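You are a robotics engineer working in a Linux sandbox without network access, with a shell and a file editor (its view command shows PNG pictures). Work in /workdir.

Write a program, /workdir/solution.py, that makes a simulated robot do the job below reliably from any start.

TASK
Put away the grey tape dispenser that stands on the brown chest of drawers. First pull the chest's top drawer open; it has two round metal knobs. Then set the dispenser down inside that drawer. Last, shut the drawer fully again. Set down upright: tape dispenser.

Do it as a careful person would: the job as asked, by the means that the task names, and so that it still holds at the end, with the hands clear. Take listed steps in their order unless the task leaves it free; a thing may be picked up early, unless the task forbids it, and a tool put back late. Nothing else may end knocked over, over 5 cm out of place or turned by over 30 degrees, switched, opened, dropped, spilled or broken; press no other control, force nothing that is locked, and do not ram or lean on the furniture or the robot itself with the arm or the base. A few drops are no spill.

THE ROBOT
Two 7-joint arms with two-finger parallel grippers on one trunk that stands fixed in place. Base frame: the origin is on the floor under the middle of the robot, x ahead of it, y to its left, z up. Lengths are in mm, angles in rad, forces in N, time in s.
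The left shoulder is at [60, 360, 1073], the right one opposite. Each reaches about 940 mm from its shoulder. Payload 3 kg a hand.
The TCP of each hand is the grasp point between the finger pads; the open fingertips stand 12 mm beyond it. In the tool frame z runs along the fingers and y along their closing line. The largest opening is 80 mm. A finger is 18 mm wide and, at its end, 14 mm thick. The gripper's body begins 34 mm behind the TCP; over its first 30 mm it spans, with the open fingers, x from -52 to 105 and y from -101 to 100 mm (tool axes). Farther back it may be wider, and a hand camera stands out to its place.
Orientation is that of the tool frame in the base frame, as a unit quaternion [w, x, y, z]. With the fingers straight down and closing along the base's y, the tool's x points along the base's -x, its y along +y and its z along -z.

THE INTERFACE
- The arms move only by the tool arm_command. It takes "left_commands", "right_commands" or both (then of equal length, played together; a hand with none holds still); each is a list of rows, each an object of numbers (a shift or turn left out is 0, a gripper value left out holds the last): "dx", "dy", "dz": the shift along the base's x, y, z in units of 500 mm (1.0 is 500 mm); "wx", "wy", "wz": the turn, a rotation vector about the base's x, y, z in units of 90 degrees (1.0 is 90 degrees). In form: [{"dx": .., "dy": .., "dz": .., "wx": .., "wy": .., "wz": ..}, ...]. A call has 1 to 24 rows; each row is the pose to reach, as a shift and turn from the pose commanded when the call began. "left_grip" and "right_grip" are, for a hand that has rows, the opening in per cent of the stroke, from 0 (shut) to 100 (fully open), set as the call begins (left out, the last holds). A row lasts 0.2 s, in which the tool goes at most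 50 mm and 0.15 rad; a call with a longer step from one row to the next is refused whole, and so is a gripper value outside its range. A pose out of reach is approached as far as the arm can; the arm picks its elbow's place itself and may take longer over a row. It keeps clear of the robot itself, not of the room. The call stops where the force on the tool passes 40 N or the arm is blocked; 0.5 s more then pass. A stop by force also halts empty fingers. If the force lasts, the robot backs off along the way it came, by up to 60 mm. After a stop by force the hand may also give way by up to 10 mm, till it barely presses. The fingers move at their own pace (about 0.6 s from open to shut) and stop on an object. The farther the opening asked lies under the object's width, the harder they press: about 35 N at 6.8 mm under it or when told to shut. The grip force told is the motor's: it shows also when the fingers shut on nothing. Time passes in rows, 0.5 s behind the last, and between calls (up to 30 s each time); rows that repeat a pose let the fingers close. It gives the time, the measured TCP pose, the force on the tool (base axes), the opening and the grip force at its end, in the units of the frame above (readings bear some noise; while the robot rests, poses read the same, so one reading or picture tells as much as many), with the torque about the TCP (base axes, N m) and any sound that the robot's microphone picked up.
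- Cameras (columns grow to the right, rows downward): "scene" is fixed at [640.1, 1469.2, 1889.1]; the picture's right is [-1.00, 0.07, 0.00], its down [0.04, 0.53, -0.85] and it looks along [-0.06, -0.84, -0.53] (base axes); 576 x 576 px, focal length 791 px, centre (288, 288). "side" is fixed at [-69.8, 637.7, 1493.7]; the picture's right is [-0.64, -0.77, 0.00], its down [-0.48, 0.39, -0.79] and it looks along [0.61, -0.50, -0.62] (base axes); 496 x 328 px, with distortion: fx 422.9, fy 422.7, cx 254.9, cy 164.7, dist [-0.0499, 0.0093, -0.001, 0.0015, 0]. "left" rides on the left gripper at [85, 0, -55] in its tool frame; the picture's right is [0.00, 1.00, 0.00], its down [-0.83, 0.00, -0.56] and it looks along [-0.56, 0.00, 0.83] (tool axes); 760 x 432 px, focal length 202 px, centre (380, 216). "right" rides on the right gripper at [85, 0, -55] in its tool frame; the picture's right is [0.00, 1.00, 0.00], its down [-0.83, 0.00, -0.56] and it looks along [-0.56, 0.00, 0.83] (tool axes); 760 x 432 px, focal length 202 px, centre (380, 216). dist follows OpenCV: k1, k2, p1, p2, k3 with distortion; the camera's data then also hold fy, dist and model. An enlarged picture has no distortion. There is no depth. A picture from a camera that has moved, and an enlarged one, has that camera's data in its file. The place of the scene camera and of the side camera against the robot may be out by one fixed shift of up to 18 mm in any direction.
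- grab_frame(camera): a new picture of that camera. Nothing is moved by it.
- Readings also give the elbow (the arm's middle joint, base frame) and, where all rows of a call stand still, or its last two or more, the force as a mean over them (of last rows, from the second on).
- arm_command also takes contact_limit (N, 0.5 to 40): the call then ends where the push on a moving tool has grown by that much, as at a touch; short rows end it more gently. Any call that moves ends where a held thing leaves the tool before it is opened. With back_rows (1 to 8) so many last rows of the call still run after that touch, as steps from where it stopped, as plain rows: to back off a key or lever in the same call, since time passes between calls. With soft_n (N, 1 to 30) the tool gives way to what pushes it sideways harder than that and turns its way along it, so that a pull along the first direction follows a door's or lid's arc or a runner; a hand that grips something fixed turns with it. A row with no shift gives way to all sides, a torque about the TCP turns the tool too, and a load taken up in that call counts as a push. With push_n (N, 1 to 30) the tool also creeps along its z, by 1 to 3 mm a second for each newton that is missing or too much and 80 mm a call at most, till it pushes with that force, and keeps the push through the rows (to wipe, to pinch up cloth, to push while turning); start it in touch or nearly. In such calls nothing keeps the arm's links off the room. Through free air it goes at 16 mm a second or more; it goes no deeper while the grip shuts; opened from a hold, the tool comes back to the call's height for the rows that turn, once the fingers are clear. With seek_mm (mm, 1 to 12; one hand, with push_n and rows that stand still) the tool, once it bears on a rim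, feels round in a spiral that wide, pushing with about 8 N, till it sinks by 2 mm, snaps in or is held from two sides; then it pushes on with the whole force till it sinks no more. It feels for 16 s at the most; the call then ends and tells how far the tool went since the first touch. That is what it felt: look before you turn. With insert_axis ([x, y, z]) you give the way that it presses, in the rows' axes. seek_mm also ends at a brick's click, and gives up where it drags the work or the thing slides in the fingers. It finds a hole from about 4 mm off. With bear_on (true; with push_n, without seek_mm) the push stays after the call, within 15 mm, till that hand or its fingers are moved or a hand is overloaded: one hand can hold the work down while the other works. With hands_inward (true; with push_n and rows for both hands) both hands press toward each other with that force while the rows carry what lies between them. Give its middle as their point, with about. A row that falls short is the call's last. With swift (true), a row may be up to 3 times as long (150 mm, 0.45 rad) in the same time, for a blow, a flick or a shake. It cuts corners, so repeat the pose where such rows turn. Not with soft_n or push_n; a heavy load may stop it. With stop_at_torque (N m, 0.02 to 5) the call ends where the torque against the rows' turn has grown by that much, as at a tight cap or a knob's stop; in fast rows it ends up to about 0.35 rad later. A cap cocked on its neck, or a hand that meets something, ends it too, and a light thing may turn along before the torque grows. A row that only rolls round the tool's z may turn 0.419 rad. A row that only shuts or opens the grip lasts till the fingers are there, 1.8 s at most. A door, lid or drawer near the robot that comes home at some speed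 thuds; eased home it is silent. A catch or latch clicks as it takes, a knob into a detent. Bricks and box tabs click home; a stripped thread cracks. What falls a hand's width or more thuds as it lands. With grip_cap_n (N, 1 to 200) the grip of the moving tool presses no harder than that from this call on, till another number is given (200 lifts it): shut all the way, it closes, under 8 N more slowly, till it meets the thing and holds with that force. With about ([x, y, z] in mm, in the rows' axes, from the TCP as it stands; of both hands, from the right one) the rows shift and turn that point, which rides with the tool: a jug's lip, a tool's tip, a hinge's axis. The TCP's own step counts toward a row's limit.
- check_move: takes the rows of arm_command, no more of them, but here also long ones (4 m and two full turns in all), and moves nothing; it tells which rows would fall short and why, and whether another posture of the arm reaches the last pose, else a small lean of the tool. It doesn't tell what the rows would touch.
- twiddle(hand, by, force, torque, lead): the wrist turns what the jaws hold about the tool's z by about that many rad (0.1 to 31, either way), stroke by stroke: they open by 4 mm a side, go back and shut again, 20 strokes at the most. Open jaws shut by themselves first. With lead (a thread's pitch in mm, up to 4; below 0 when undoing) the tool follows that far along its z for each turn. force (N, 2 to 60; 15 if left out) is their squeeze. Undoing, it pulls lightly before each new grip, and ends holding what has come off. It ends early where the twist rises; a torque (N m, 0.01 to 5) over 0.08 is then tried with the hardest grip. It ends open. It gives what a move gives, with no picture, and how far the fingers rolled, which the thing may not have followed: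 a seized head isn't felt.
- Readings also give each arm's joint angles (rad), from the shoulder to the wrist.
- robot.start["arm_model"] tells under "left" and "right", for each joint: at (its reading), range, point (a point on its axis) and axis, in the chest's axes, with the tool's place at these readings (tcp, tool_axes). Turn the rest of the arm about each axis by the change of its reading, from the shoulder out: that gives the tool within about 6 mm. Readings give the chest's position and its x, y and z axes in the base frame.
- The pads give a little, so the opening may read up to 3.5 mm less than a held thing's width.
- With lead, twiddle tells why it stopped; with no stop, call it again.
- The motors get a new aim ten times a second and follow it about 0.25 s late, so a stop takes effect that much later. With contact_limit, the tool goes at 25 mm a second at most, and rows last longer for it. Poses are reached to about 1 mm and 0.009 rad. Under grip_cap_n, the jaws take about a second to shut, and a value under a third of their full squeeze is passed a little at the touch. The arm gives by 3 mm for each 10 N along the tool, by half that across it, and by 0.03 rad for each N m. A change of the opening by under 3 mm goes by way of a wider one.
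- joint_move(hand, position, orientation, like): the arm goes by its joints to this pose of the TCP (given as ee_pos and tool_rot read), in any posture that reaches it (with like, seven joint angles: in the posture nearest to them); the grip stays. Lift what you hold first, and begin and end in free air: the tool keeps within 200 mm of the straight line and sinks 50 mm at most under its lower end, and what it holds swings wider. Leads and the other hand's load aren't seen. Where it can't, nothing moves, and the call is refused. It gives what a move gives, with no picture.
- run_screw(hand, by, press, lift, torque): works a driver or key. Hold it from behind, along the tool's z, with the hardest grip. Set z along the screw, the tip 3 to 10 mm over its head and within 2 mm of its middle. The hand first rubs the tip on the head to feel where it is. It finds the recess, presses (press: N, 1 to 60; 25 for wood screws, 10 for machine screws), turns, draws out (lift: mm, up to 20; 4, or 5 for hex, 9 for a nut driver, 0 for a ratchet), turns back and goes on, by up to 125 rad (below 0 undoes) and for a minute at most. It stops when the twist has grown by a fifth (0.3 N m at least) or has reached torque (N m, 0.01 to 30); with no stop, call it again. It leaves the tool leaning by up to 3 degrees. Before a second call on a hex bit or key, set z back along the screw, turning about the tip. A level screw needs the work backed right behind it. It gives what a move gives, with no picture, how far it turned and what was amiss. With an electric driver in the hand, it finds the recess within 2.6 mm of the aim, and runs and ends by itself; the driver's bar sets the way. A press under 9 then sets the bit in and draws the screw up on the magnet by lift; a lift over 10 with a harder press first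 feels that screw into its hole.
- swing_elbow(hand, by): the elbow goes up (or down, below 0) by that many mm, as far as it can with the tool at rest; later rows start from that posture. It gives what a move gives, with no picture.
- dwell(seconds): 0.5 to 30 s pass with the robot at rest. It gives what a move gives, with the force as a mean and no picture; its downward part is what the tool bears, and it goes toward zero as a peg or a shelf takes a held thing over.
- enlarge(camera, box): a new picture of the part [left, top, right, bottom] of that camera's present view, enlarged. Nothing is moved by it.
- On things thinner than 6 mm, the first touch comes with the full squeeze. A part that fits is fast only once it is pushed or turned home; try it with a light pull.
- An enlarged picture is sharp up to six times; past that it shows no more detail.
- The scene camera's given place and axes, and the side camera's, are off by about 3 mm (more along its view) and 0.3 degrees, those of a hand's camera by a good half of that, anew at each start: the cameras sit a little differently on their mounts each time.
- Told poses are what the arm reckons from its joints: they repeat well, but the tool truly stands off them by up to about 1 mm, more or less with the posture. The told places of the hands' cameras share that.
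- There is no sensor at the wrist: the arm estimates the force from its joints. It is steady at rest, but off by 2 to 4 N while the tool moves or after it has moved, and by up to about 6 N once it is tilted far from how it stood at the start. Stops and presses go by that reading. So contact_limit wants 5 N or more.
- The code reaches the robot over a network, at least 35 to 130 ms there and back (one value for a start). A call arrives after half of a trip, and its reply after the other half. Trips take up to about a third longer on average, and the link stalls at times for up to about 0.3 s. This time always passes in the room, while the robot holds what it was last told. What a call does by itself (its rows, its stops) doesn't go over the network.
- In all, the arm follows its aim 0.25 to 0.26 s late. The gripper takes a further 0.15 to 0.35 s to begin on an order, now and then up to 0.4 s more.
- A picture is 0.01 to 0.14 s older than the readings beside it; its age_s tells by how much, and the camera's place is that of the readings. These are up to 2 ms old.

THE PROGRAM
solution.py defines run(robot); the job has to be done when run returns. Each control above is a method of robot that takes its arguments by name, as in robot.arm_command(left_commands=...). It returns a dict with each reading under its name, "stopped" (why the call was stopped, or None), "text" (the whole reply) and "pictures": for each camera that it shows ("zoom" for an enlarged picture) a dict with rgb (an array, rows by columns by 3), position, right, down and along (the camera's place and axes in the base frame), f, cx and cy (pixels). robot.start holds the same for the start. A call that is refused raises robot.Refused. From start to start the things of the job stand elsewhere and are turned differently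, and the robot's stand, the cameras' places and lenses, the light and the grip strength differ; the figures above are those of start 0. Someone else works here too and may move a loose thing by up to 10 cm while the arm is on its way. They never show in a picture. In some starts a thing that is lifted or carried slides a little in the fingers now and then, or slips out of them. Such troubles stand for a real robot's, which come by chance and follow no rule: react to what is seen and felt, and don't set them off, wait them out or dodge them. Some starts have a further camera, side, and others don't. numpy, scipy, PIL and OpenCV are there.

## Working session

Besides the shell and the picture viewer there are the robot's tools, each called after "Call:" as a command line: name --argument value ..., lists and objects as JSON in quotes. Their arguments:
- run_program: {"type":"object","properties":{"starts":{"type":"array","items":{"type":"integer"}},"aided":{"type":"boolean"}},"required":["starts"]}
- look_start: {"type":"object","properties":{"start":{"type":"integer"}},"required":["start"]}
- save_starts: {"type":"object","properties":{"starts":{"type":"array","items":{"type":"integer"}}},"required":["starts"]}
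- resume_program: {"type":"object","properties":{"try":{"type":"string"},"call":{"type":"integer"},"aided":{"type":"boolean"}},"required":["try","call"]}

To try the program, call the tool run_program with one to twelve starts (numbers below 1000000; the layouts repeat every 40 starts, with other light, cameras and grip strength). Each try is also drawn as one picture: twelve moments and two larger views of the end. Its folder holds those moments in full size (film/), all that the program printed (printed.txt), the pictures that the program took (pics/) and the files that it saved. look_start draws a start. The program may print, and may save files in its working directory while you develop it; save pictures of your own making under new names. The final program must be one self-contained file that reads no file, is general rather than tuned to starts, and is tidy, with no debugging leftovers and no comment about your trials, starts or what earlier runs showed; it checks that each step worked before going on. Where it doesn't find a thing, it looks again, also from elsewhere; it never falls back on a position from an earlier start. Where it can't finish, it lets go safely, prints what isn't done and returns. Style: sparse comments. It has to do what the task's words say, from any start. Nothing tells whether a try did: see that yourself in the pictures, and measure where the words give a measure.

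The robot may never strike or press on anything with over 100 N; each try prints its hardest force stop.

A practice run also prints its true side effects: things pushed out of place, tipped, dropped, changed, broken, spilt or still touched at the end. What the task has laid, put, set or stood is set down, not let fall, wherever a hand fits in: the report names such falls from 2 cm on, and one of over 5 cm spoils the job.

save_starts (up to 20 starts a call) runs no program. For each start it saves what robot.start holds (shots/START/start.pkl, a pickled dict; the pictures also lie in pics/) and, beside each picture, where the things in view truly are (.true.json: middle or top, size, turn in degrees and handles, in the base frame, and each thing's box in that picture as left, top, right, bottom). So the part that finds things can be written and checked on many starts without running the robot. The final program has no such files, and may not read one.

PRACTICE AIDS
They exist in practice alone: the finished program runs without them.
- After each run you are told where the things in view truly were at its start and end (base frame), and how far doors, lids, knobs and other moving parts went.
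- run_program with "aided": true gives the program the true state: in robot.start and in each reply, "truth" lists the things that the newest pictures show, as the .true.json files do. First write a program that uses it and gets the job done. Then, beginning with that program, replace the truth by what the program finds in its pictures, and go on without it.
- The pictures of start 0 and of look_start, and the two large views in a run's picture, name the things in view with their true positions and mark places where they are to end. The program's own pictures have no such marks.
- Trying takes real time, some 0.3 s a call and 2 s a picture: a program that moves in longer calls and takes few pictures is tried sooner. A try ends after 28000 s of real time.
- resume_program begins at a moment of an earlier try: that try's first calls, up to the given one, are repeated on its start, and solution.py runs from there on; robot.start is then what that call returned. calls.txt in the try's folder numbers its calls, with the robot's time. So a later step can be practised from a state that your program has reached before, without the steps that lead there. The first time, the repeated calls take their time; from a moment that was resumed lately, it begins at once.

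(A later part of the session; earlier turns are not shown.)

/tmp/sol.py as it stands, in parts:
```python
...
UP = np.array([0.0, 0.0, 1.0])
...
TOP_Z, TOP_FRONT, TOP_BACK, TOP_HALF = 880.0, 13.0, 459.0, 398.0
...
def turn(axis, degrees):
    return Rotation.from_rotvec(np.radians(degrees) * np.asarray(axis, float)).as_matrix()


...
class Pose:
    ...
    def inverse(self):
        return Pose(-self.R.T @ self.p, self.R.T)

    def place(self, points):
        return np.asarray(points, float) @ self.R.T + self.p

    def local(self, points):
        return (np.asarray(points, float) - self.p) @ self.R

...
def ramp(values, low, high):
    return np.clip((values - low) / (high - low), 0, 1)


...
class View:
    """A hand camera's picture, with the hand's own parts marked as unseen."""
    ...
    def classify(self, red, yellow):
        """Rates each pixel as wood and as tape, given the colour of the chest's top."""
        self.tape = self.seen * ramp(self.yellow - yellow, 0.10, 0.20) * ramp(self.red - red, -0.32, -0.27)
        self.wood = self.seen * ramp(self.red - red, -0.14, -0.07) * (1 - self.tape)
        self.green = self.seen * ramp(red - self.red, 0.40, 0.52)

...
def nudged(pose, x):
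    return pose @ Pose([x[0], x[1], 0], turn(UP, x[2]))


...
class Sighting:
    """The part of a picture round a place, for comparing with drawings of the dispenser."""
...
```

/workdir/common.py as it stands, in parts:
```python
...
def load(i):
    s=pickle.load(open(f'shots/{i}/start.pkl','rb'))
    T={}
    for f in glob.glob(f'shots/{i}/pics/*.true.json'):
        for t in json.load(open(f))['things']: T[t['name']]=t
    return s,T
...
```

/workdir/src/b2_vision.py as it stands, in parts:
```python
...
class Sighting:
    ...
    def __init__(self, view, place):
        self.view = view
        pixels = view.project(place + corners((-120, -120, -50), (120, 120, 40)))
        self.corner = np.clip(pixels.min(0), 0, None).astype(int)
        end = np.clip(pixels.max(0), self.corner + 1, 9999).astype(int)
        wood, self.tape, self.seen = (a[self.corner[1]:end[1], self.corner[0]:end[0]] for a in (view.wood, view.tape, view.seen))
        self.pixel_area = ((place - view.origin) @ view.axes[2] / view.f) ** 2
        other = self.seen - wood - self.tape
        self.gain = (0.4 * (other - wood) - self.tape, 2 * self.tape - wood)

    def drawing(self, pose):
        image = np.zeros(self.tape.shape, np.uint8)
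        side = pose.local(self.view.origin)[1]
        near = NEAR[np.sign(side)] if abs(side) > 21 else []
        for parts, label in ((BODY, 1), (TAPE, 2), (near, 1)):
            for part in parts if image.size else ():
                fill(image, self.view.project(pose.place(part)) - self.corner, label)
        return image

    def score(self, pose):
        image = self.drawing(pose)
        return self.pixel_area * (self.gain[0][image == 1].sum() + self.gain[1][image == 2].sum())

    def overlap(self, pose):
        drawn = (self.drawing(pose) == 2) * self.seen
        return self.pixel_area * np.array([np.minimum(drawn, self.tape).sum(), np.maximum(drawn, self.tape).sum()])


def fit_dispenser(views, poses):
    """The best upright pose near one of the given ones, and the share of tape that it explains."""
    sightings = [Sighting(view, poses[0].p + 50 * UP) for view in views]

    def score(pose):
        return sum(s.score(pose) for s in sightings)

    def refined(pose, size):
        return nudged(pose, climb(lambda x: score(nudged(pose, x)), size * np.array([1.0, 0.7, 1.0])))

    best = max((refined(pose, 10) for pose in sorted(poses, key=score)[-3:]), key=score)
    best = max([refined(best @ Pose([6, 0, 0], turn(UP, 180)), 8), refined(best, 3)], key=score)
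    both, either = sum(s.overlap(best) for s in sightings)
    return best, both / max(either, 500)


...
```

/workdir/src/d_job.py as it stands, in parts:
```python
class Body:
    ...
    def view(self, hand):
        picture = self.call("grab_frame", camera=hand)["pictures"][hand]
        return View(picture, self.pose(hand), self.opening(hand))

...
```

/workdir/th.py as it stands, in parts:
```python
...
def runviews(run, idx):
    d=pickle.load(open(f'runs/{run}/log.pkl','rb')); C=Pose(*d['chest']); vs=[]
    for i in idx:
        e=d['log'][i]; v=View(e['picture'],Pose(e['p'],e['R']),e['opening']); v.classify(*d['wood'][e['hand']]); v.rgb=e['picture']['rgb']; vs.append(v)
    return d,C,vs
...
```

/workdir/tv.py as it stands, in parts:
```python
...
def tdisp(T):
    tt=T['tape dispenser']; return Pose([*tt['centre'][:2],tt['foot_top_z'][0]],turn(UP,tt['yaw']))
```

View /workdir/runs/012_start32/film.png

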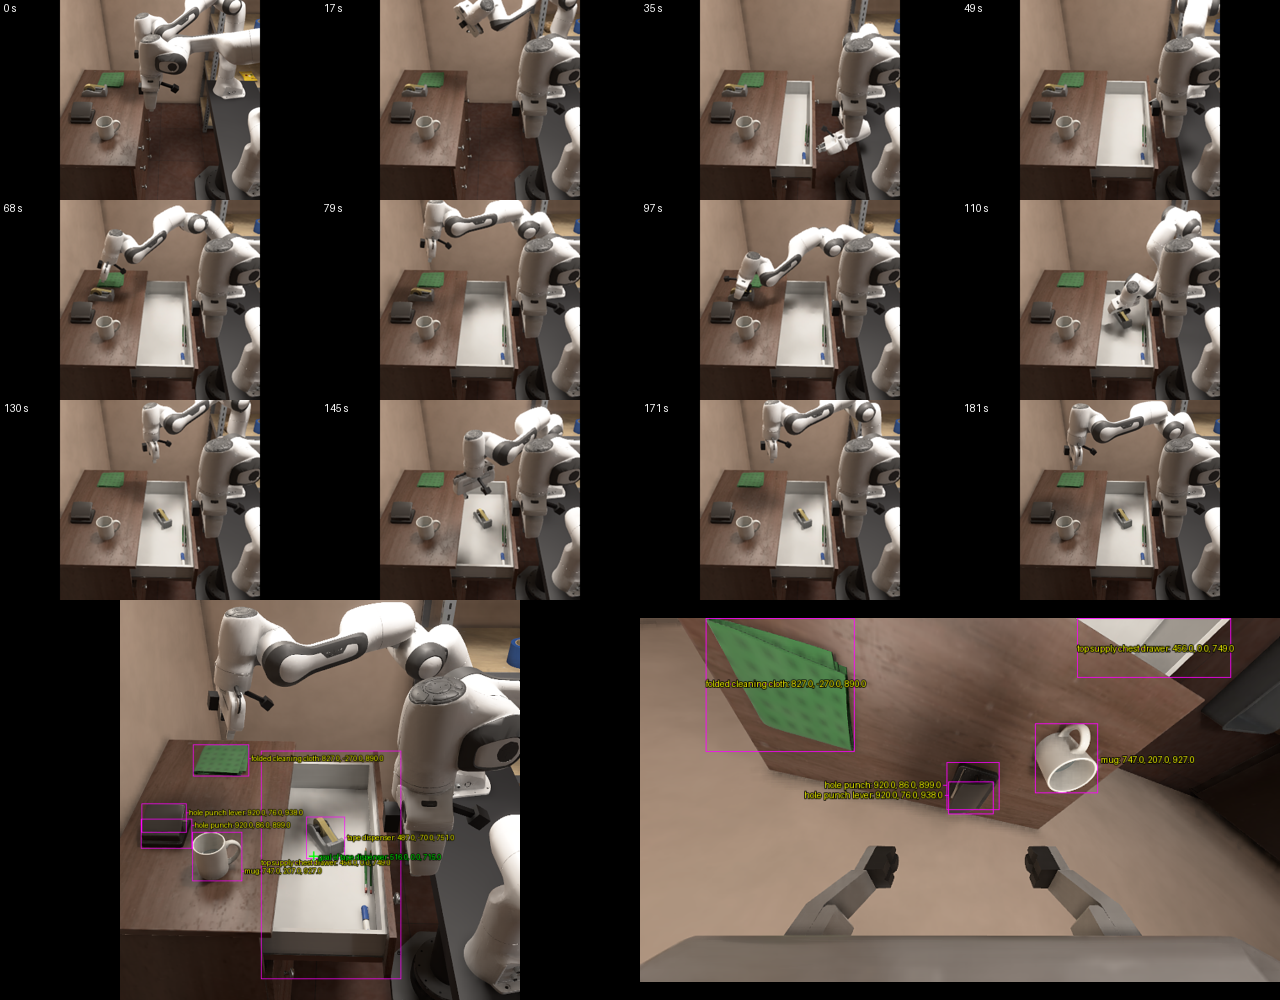

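```bash
cd /workdir && cat tv.py; grep "view#" runs/012_start32/printed.txt | sed -n 19,26p; grep "view#" runs/012_start15/printed.txt | tail -9;  grep "view#" runs/012_start20/printed.txt | sed -n 19,26p
cat > tshow.py <<'E'
from th import *
out=[]
for a in sys.argv[2:]:
    run,i=a.split(':'); d,C,vs=runviews(run,[int(i)]); v=vs[0]
    out.append(np.hstack([v.rgb[...,::-1],(np.dstack([v.tape,v.wood,v.seen*0.3])*255).astype('u1')]))
cv2.imwrite(sys.argv[1],np.vstack(out))
E
python tshow.py pics/drawer_views.png 012_start32:20 012_start32:21 012_start20:20 012_start20:21
```

```text
from common import load, chest as tchest, loadpic
import time,sys
exec(open('src/a_model.py').read()+open('src/b_vision.py').read()+open('src/b2_vision.py').read()+open('src/c_plan.py').read())
def tool(s,h):
    w,x,y,z=s[h+'_tool_rot']; return Pose(s[h+'_ee_pos'],Rotation.from_quat([x,y,z,w]).as_matrix())
def sviews(s): return [View(s['pictures'][h],tool(s,h),s[h+'_opening']) for h in HANDS]

class TrueThings:
    def __init__(s,T,C): s.T,s.C=T,C
    def distance(s,at):
        d=np.full(at.shape[:-1],99.); T,C=s.T,s.C
        if 'mug' in T:
            mg=T['mug']; y=np.radians(mg['yaw']); e=np.array([np.cos(y),np.sin(y),0]); mc=np.array(mg['centre'])-19*e
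            d=np.minimum(d,np.minimum(post_distance(at,*C.local(mc)[:2],39,975),post_distance(at,*C.local(mc+60*e)[:2],15,965)))
        if 'hole punch' in T:
            pc=C.local(T['hole punch']['centre']); d=np.minimum(d,box_distance(at,(pc[0]-57,pc[1]-53,880),(pc[0]+57,pc[1]+53,958)))
        return d-MARG
MARG=3
def tdisp(T):
    tt=T['tape dispenser']; return Pose([*tt['centre'][:2],tt['foot_top_z'][0]],turn(UP,tt['yaw']))
  99.1 view#18 right ([856.0, -83.0, 960.0], -2.0, 0, [924.0, 996.0])
  105.8 view#19 right ([485.0, -71.0, 961.0], -60.0, 1, [924.0, 997.0])
  118.4 view#20 right ([487.0, -70.0, 751.0], -60.0, 0, [715.0, 787.0])
  122.8 view#21 right ([487.0, -70.0, 751.0], -60.0, 0, [715.0, 787.0])
  126.8 view#22 right ([487.0, -70.0, 751.0], -60.0, 0, [715.0, 787.0])
  130.4 view#23 right ([487.0, -70.0, 751.0], -60.0, 0, [715.0, 787.0])
  134.2 view#24 right ([487.0, -70.0, 751.0], -60.0, 0, [715.0, 787.0])
  137.5 view#25 right ([487.0, -70.0, 751.0], -60.0, 0, [715.0, 787.0])
  147.4 view#19 left ([561.0, 5.0, 959.0], 60.0, 1, [921.0, 996.0])
  151.7 view#20 left ([562.0, 5.0, 783.0], 60.0, 2, [745.0, 822.0])
  160.5 view#21 left ([563.0, 5.0, 751.0], 60.0, 0, [715.0, 787.0])
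  164.8 view#22 left ([563.0, 5.0, 751.0], 60.0, 0, [715.0, 787.0])
  168.2 view#23 left ([563.0, 5.0, 751.0], 60.0, 0, [715.0, 787.0])
  170.8 view#24 left ([563.0, 5.0, 751.0], 60.0, 0, [715.0, 787.0])
  196.2 view#25 left ([775.0, 217.0, 751.0], 60.0, 0, [715.0, 787.0])
  198.7 view#26 left ([775.0, 217.0, 751.0], 60.0, 0, [715.0, 787.0])
  202.0 view#27 left ([775.0, 217.0, 751.0], 60.0, 0, [715.0, 787.0])
  104.1 view#18 right ([863.0, -21.0, 960.0], -160.0, 0, [924.0, 997.0])
  111.1 view#19 right ([472.0, 19.0, 959.0], 120.0, 4, [918.0, 1001.0])
  125.3 view#20 right ([471.0, 24.0, 751.0], 119.0, 0, [715.0, 787.0])
  128.7 view#21 right ([471.0, 24.0, 751.0], 119.0, 0, [715.0, 787.0])
  132.1 view#22 right ([471.0, 24.0, 751.0], 119.0, 0, [715.0, 787.0])
  135.7 view#23 right ([471.0, 24.0, 751.0], 119.0, 0, [715.0, 787.0])
  139.9 view#24 right ([471.0, 24.0, 751.0], 119.0, 0, [715.0, 787.0])
  143.3 view#25 right ([471.0, 24.0, 751.0], 119.0, 0, [715.0, 787.0])
```

View /workdir/pics/drawer_views.png

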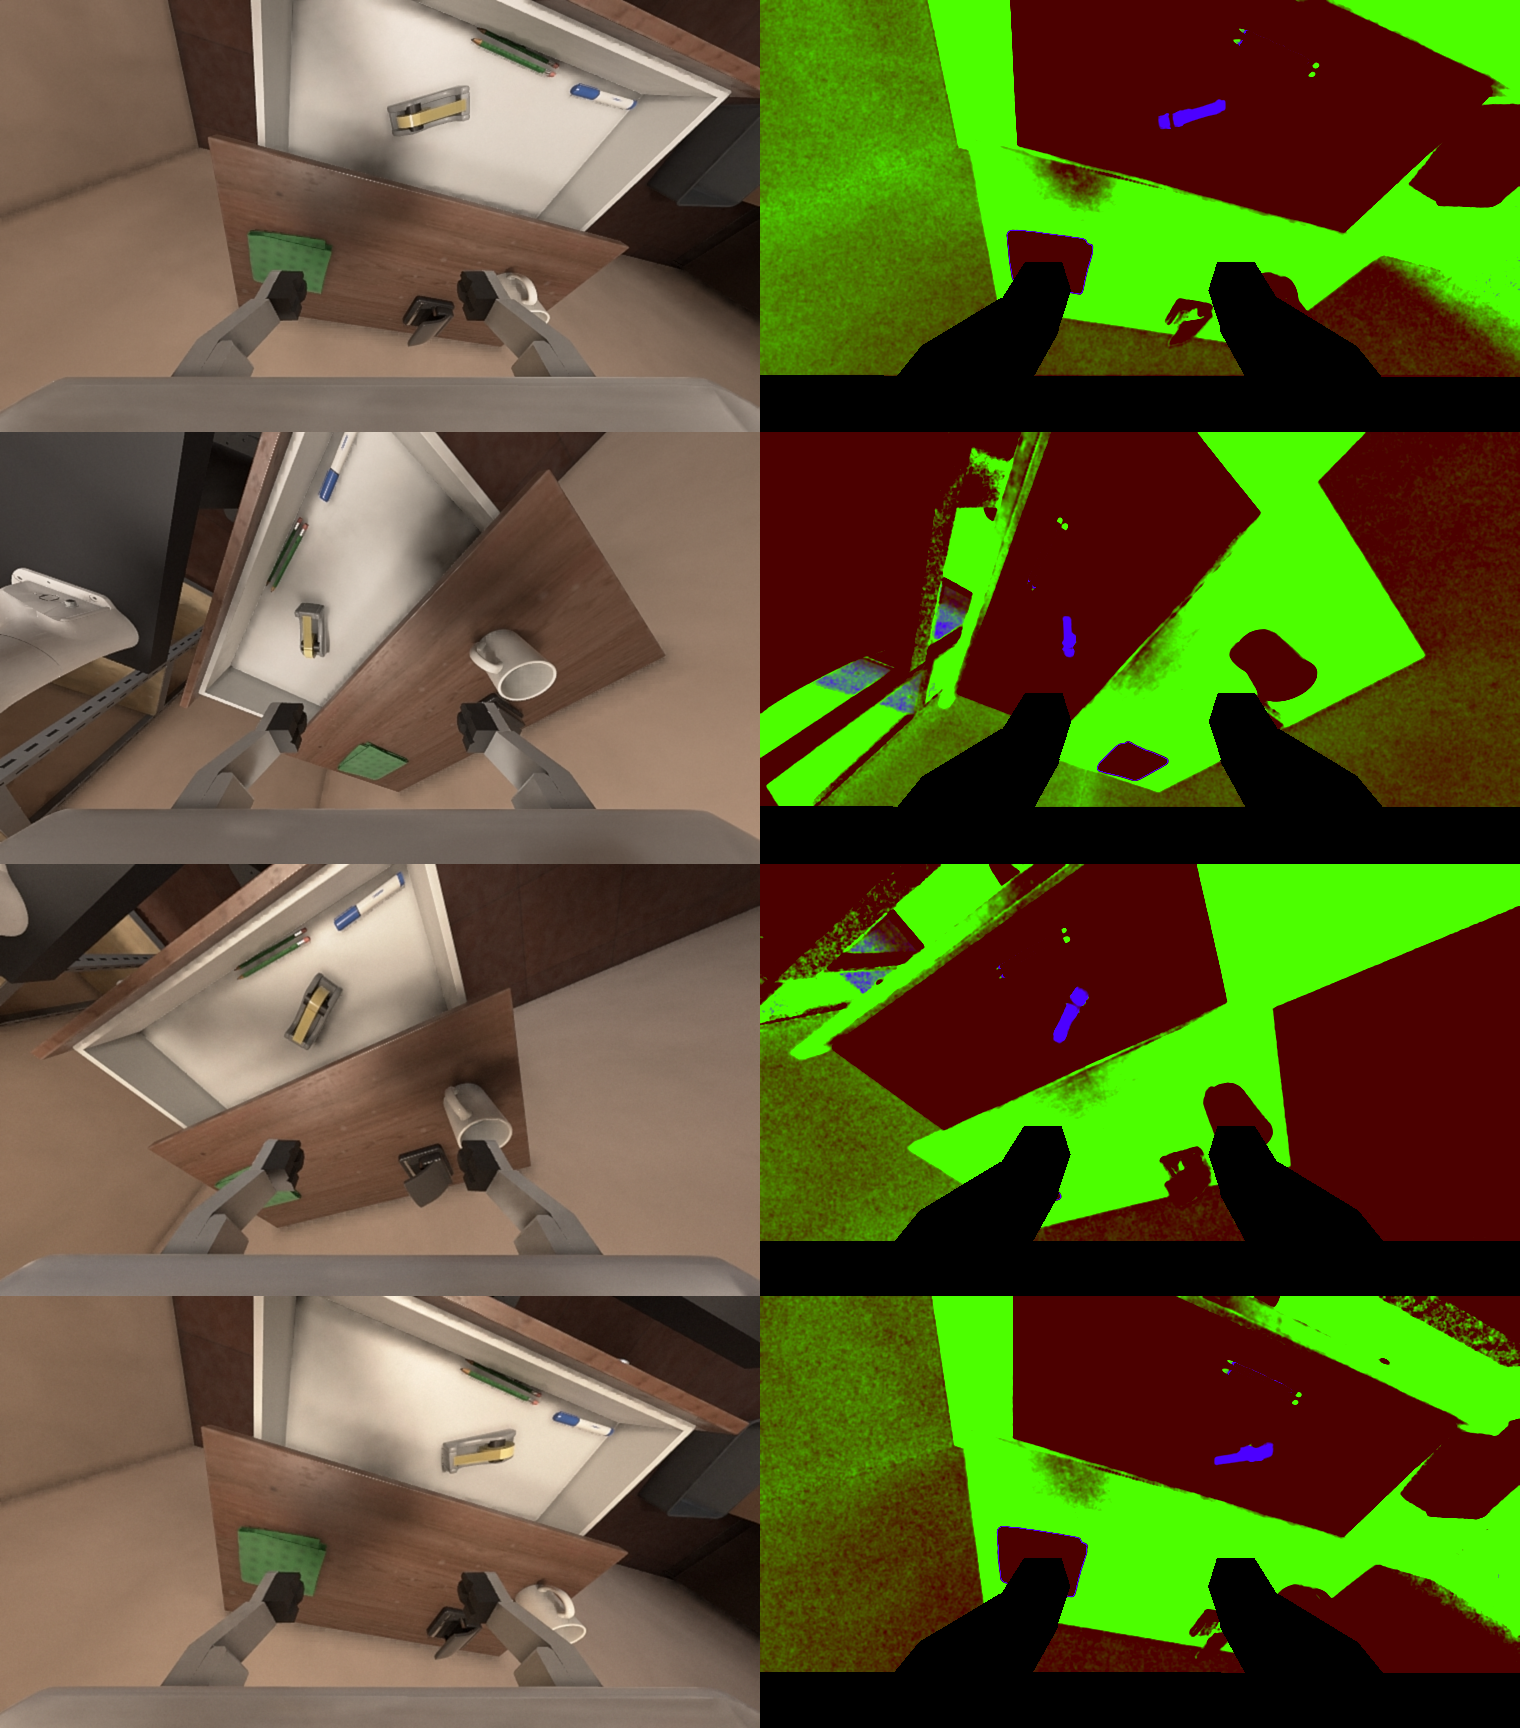

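```bash
cd /workdir && for r in 012_start22 012_start15 012_start23; do echo == $r; grep -B7 -A9 "click" runs/$r/printed.txt | sed 's/ q \[[^]]*\]//' | cut -c1-150; done
```

```text
== 012_start22
  162.5 arm_c l [376.7   1.  769.5] F [-15.3   1.5   1.8] op 33.8    
  165.5 arm_c l [480.6   0.8 769.5] F [-14.9   0.6   2.1] op 33.8    
  168.3 arm_c l [578.2   1.  769.4] F [-13.3  -2.1  -0.4] op 33.8    
  169.1 arm_c l [579.7   0.8 769.4] F [-13.8  -1.6   1.7] op 33.8    
  169.9 arm_c l [581.5   1.  769.3] F [-13.6  -0.4   2.6] op 33.8    
  170.6 arm_c l [582.7   0.9 769.5] F [-13.1  -0.6   0.2] op 33.8    
  171.4 arm_c l [584.4   0.8 769.5] F [-13.9  -2.2  -0.7] op 33.8    
     TEXT ['heard: click']
  172.2 arm_c l [585.1   0.8 769.3] F [-15.5   0.6   3.2] op 33.8    
  173.0 arm_c l [585.1   0.8 769.3] F [-17.2  -0.7   0.5] op 33.8    
  173.8 arm_c l [585.2   0.8 769.3] F [-20.7  -0.2   1.5] op 33.8    
  174.6 arm_c l [586.    0.9 769.4] F [-22.    0.9   2.2] op 33.7    
  175.4 arm_c l [587.1   1.  769.2] F [-21.5  -1.5  -0.8] op 33.8    
  176.2 arm_c l [589.2   0.9 769.1] F [-21.5  -1.1   1.4] op 33.8    
  176.9 arm_c l [590.9   0.9 768.8] F [-23.1  -0.9   2.6] op 33.8    
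  177.7 arm_c l [591.9   0.8 768.7] F [-21.7  -1.3  -0.3] op 33.8    
  178.5 arm_c l [591.9   0.8 768.7] F [-3.8 -8.3 -0.8] op 33.7    
== 012_start15
  180.8 arm_c l [553.1  -9.4 769.9] F [-11.  -10.4   2.1] op 34.1    
  183.6 arm_c l [621.9  59.3 769.7] F [-11.  -10.3   0.2] op 34.1    
  184.3 arm_c l [623.4  60.8 769.7] F [ -9.  -12.6   1. ] op 34.1    
  185.1 arm_c l [624.4  61.4 769.6] F [-12.2 -10.1   1.3] op 34.1    
  185.9 arm_c l [625.2  62.3 769.6] F [-11.3 -12.8   0.2] op 34.1    
  186.6 arm_c l [626.8  64.  769.7] F [-14.3  -9.1   0.6] op 34.1    
  187.4 arm_c l [627.2  64.4 769.7] F [ -9.2 -13.7   0.7] op 34.1    
     TEXT ['heard: click']
  188.2 arm_c l [628.1  64.9 769.6] F [-13.9 -10.6   1.2] op 34.1    
  188.9 arm_c l [628.2  64.9 769.5] F [-11.6 -13.6  -0.2] op 34.1    
  189.7 arm_c l [628.2  64.9 769.5] F [-14.7 -15.8   0.3] op 34.1    
  190.5 arm_c l [628.3  65.  769.5] F [-16.2 -16.3   1.4] op 34.1    
  191.3 arm_c l [628.3  65.  769.5] F [-17.4 -17.8   3.7] op 34.1    
  192.0 arm_c l [628.4  65.1 769.5] F [-6.9 -9.3  1. ] op 34.1    
  193.8 arm_c l [628.5  65.2 769.7] F [-1.9 -2.7  2.1] op 80.1  {'left_grip': 100}  
  195.4 arm_c l [597.9  82.9 805.9] F [-1.8 -2.3  1. ] op 80.1    
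  196.2 arm_c l [594.6  77.2 805.8] F [-1.8 -2.5 -0.6] op 80.1    
== 012_start23
  113.7 arm_c l [399.1 282.3 770.3] F [  2.3 -11.4   0.6] op 33.8    
  116.1 arm_c l [399.2 355.6 770.2] F [ -3.2 -10.1   4.2] op 33.8    
  118.4 arm_c l [398.9 430.7 770.2] F [ 0.  -9.1  1.1] op 33.8    
  119.2 arm_c l [398.9 431.1 770.2] F [ -1.1 -10.1   2.9] op 33.8    
  120.0 arm_c l [399.  432.9 770.3] F [  0.  -10.3   1.9] op 33.8    
  120.7 arm_c l [398.9 434.6 770.1] F [-0.3 -8.7  2.2] op 33.8    
  121.5 arm_c l [398.8 435.7 770.2] F [ -0.6 -10.9   3.5] op 33.8    
     TEXT ['heard: click']
  122.3 arm_c l [398.8 436.2 770.2] F [ -0.7 -12.6   3.9] op 33.8    
  123.0 arm_c l [398.8 436.2 770.2] F [  1.  -14.8   3.1] op 33.8    
  123.8 arm_c l [399.  436.5 770.2] F [ -0.1 -18.1   0.4] op 33.8    
  124.6 arm_c l [399.  437.  770.1] F [  0.4 -21.7   2.1] op 33.8    
  125.3 arm_c l [399.1 437.1 770.1] F [3.5 1.1 2.4] op 33.8    
  127.3 arm_c l [399.1 437.1 770.1] F [ 0.4  2.9 -0.7] op 80.0  {'left_grip': 100}  
  128.9 arm_c l [409.4 423.  816.8] F [-2.   1.8 -0.3] op 80.0    
  128.9 view#20 left ([461.0, 663.0, 751.0], -30.0, 0, [715.0, 787.0])
* spot_knob [396.67, 439.0, 768.99] 0.0s
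```

```bash
cd /workdir && python - <<'E'
import re
s=open('src/b2_vision.py').read()
old=s[s.index("        wood, self.tape, self.seen = ("):s.index("    def drawing(self, pose):")]
new='''        crop = np.s_[self.corner[1]:end[1], self.corner[0]:end[0]]
        ground, self.tape, self.seen = view.wood[crop], view.tape[crop], view.seen[crop]
        other = self.seen - ground - self.tape
        if self.seen.any():
            grey = view.log[crop].mean(-1)
            light = grey - np.percentile(grey[self.seen > 0], 60 if place[2] > TOP_Z else 75)
            if place[2] > TOP_Z:
                ground = ground * ramp(light, -0.8, -0.5)
            else:
                white = other * ramp(light, -0.45, -0.25)
                ground, other = ground + white, other - white
        self.pixel_area = ((place - view.origin) @ view.axes[2] / view.f) ** 2
        self.gain = (0.4 * (other - ground) - self.tape, 2 * self.tape - ground)

'''
s=s.replace(old,new)
old=s[s.index("    best = max((refined(pose, 10)"):s.index("    both, either =")]
new='''    best = max((refined(pose, 10) for pose in sorted(poses, key=score)[-3:]), key=score)
    ends = [best, best @ Pose([6, 0, 0], turn(UP, 180))] if len(poses) > 1 else [best]
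    best = max((refined(pose, 5) for pose in ends), key=score)
'''
s=s.replace(old,new)
open('src/b2_vision.py','w').write(s)
E
cat > tfit.py <<'E'
from th import *
import glob,os
rng=np.random.default_rng(0); res={880:[],715:[]}
for r in sorted(glob.glob('runs/'+sys.argv[1]+'*/log.pkl')):
    run=r.split('/')[1]; d=pickle.load(open(r,'rb'))
    if not d['chest']: continue
    C=Pose(*d['chest']); last=None
    for i,e in enumerate(d['log']):
        t=[t for t in e['truth'] or [] if t['name']=='tape dispenser']
        if not t or e['opening']<70 or t[0]['tilt']>3: continue
        D=tdisp({'tape dispenser':t[0]}); lv=int(round(D.p[2]))
        if lv not in res: continue
        o=np.array(e['picture']['position'])
        if np.hypot(*(o-D.p)[:2])>220 or o[2]<900 and lv==880 or (lv==715 and C.local(D.p)[0]>0): continue
        key=(tuple(np.round(o/10)),tuple(D.p))
        if key==last: continue
        last=key
        v=View(e['picture'],Pose(e['p'],e['R']),e['opening']); v.classify(*d['wood'][e['hand']])
        g=nudged(D,rng.normal(size=3)*[4,4,3]); P,fit=fit_dispenser([v],[g]); E=D.inverse()@P
        res[lv].append((*E.p[:2],E.heading,fit))
        if np.abs(E.p).max()>5 or abs(E.heading)>4 or fit<0.55: print(run,i,lv,'h',round(o[2]-lv),np.round(E.p[:2],1),round(E.heading,1),round(fit,2))
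for lv,a in res.items():
    a=np.array(a)
    if len(a): print(lv,len(a),'mean',a.mean(0).round(2),'sd',a.std(0).round(2),'minfit',a[:,3].min().round(2))
E
python tfit.py 01
```

```text
010_start0 10 880 h 330 [ 1.3 -1.7] 0.4 0.42
010_start7 33 715 h 421 [9.  0.4] -1.5 0.73
011_start15 36 880 h 202 [6.4 2. ] 0.7 0.49
011_start15 37 880 h 113 [-86.2  -5. ] 10.8 0.08
011_start24 12 880 h 148 [ 5.1 -2.4] -0.7 0.76
011_start24 21 715 h 431 [-5.1  2.2] 0.5 0.8
012_start15 21 715 h 431 [5.4 2.1] 1.0 0.79
012_start18 17 880 h 84 [ 1.9 -0.7] -0.9 0.41
012_start23 3 880 h 125 [-9.8  3.9] 1.7 0.84
012_start23 4 880 h 33 [-22.7  14.7] -6.8 0.0
012_start23 16 715 h 442 [-6.9  1.1] 0.4 0.8
012_start32 22 715 h 494 [ 3.1 -5.2] -5.8 0.0
012_start32 25 715 h 494 [ 1.3 -3.2] -0.4 0.0
012_start32 28 715 h 494 [-3.4 -0.8] 4.5 0.0
012_start32 31 715 h 495 [ -1.  -15.6] 1.4 0.0
012_start32 34 715 h 494 [ 0.4 -2.8] -3.5 0.0
012_start32 37 715 h 495 [ 0.  -3.2] 0.4 0.0
012_start35 22 880 h 121 [4.7 2.9] 4.2 0.75
880 146 mean [-0.66  0.41  0.1   0.78] sd [7.66 1.8  1.43 0.13] minfit 0.0
715 42 mean [0.37 0.01 0.46 0.69] sd [2.78 3.02 1.56 0.29] minfit 0.0
```

```bash
cd /workdir && python tshow.py pics/lowfit.png 010_start0:10 012_start18:17 011_start15:36 && python - <<'E'
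import cv2
a=cv2.imread('/workdir/pics/lowfit.png'); cv2.imwrite('/workdir/pics/lowfit_s.png',cv2.resize(a,None,fx=0.75,fy=0.75,interpolation=cv2.INTER_AREA))
E
grep -A1 "view#17" runs/012_start18/printed.txt | cut -c1-150; grep -A3 "view#10" runs/010_start0/printed.txt | cut -c1-150
```

```text
  93.0 view#17 right ([861.0, -70.0, 916.0], 87.0, 0, [880.0, 952.0])
* fit_dispenser (<[861.5 -65.6 880. ] 87.2>, 0.43) 0.0s
  60.2 view#10 right ([750.0, -116.0, 916.0], 57.0, 0, [880.0, 952.0])
* fit_dispenser (<[ 752.1 -115.7  880. ] 55.8>, 0.67) 0.2s
* carry_options (7, (4.35, right, [0.16, 0.47, 0.24, 1.45, -0.11, 1.23, -0.56], Grip(lean=0, x=10, z=38, flipped=False, roll=0), <[425.4 159.8 715. ] 
  67.0 joint r [ 710.6 -125.  1060.4] F [0.5 0.4 0.1] op 79.9 q [ 0.2  0.5  0.2  1.4 -0.1  1.2 -0.6] [ 0.2  0.5  0.2  1.5 -0.1  1.2 -0.6]   
```

View /workdir/pics/lowfit_s.png

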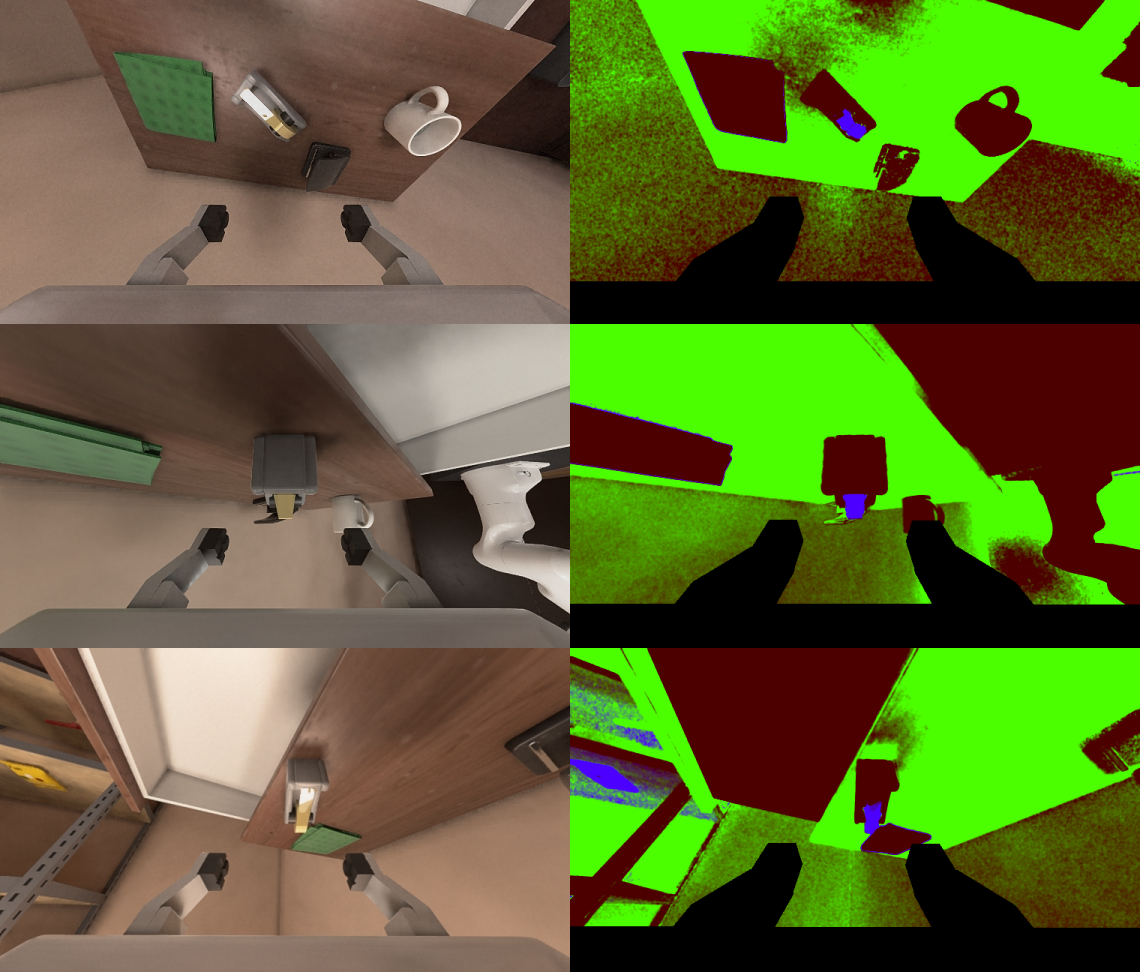

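```bash
cd /workdir && python - <<'E'
s=open('src/b2_vision.py').read()
old=s[s.index("    def overlap(self, pose):"):s.index("def fit_dispenser")]
new='''    def full_score(self, pose):
        return self.pixel_area * np.sum(np.array([0, 0.4, 2])[self.drawing(pose)] * self.seen)


'''
s=s.replace(old,new)
s=s.replace('''    both, either = sum(s.overlap(best) for s in sightings)
    return best, both / max(either, 500)''','''    return best, score(best) / max(sum(s.full_score(best) for s in sightings), 1000)''')
s=s.replace("and the share of tape that it explains","and how well it fits, up to 1")
s=s.replace("ground, self.tape, self.seen = view.wood[crop], view.tape[crop], view.seen[crop]","ground, tape, self.seen = view.wood[crop], view.tape[crop], view.seen[crop]")
s=s.replace("other = self.seen - ground - self.tape","other = self.seen - ground - tape").replace("(0.4 * (other - ground) - self.tape, 2 * self.tape - ground)","(0.4 * (other - ground) - tape, 2 * tape - ground)").replace("np.zeros(self.tape.shape, np.uint8)","np.zeros(self.seen.shape, np.uint8)")
open('src/b2_vision.py','w').write(s)
E
python tfit.py 01
```

```text
010_start0 19 715 h 207 [-2.7  3.7] -0.6 0.43
010_start7 33 715 h 421 [9.  0.4] -1.5 0.63
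011_start15 36 880 h 202 [6.4 2. ] 0.7 0.71
011_start15 37 880 h 113 [-86.2  -5. ] 10.8 0.25
011_start24 12 880 h 148 [ 5.1 -2.4] -0.7 0.9
011_start24 21 715 h 431 [-5.1  2.2] 0.5 0.7
012_start15 21 715 h 431 [5.4 2.1] 1.0 0.67
012_start23 3 880 h 125 [-9.8  3.9] 1.7 0.85
012_start23 4 880 h 33 [-22.7  14.7] -6.8 0.23
012_start23 16 715 h 442 [-6.9  1.1] 0.4 0.8
012_start32 22 715 h 494 [ 3.1 -5.2] -5.8 0.0
012_start32 25 715 h 494 [ 1.3 -3.2] -0.4 0.0
012_start32 28 715 h 494 [-3.4 -0.8] 4.5 0.0
012_start32 31 715 h 495 [ -1.  -15.6] 1.4 0.0
012_start32 34 715 h 494 [ 0.4 -2.8] -3.5 0.0
012_start32 37 715 h 495 [ 0.  -3.2] 0.4 0.0
012_start35 22 880 h 121 [4.7 2.9] 4.2 0.64
880 146 mean [-0.66  0.41  0.1   0.84] sd [7.66 1.8  1.43 0.11] minfit 0.23
715 42 mean [0.37 0.01 0.46 0.6 ] sd [2.78 3.02 1.56 0.26] minfit 0.0
```

```bash
cd /workdir && cat > tgain.py <<'E'
from th import *
out=[]
for a in sys.argv[2:]:
    run,i=a.split(':'); d,C,vs=runviews(run,[int(i)]); v=vs[0]; e=d['log'][int(i)]
    D=tdisp({t['name']:t for t in e['truth']}); S=Sighting(v,D.p+50*UP); P,fit=fit_dispenser([v],[D]); h,w=S.seen.shape
    rgb=v.rgb[S.corner[1]:S.corner[1]+h,S.corner[0]:S.corner[0]+w,::-1].copy()
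    g=(np.dstack([np.clip(S.gain[1]/2,0,1),np.clip(-S.gain[0]/0.4,0,1)*0.6,np.clip(S.gain[0]/0.4,0,1)])*255).astype('u1')
    k=260/max(h,w); tiles=[]
    for im in (rgb,g):
        im=cv2.resize(im,None,fx=k,fy=k,interpolation=cv2.INTER_LINEAR)
        for pose,col in ((D,(255,255,255)),(P,(0,255,255))):
            m=cv2.resize(S.drawing(pose),im.shape[1::-1],interpolation=cv2.INTER_NEAREST)
            cv2.drawContours(im,cv2.findContours((m>0).astype('u1'),cv2.RETR_LIST,cv2.CHAIN_APPROX_NONE)[0],-1,col,1)
        t=np.zeros((262,262,3),'u1'); t[:im.shape[0],:im.shape[1]]=im; tiles.append(t)
    cv2.putText(tiles[0],'%s %.2f'%(a[4:],fit),(2,255),0,0.5,(0,255,0),1)
    out.append(np.hstack(tiles))
while len(out)%2: out.append(out[0]*0)
cv2.imwrite(sys.argv[1],np.vstack([np.hstack(out[i:i+2]) for i in range(0,len(out),2)]))
E
python tgain.py pics/gain.png 010_start0:19 010_start7:33 011_start15:37 012_start15:21 012_start35:22 012_start35:12; grep "view#3[67]" -A1 runs/011_start15/printed.txt | cut -c1-140
```

```text
  214.4 view#36 right ([893.0, -107.0, 916.0], -22.0, 0, [880.0, 952.0])
* fit_dispenser (<[ 901.5 -107.9  880. ] -21.5>, 0.50) 0.0s
--
  216.9 view#37 right ([893.0, -107.0, 916.0], -22.0, 0, [880.0, 952.0])
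* fit_dispenser (<[ 896.4 -107.1  880. ] -21.8>, 0.77) 0.0s
```

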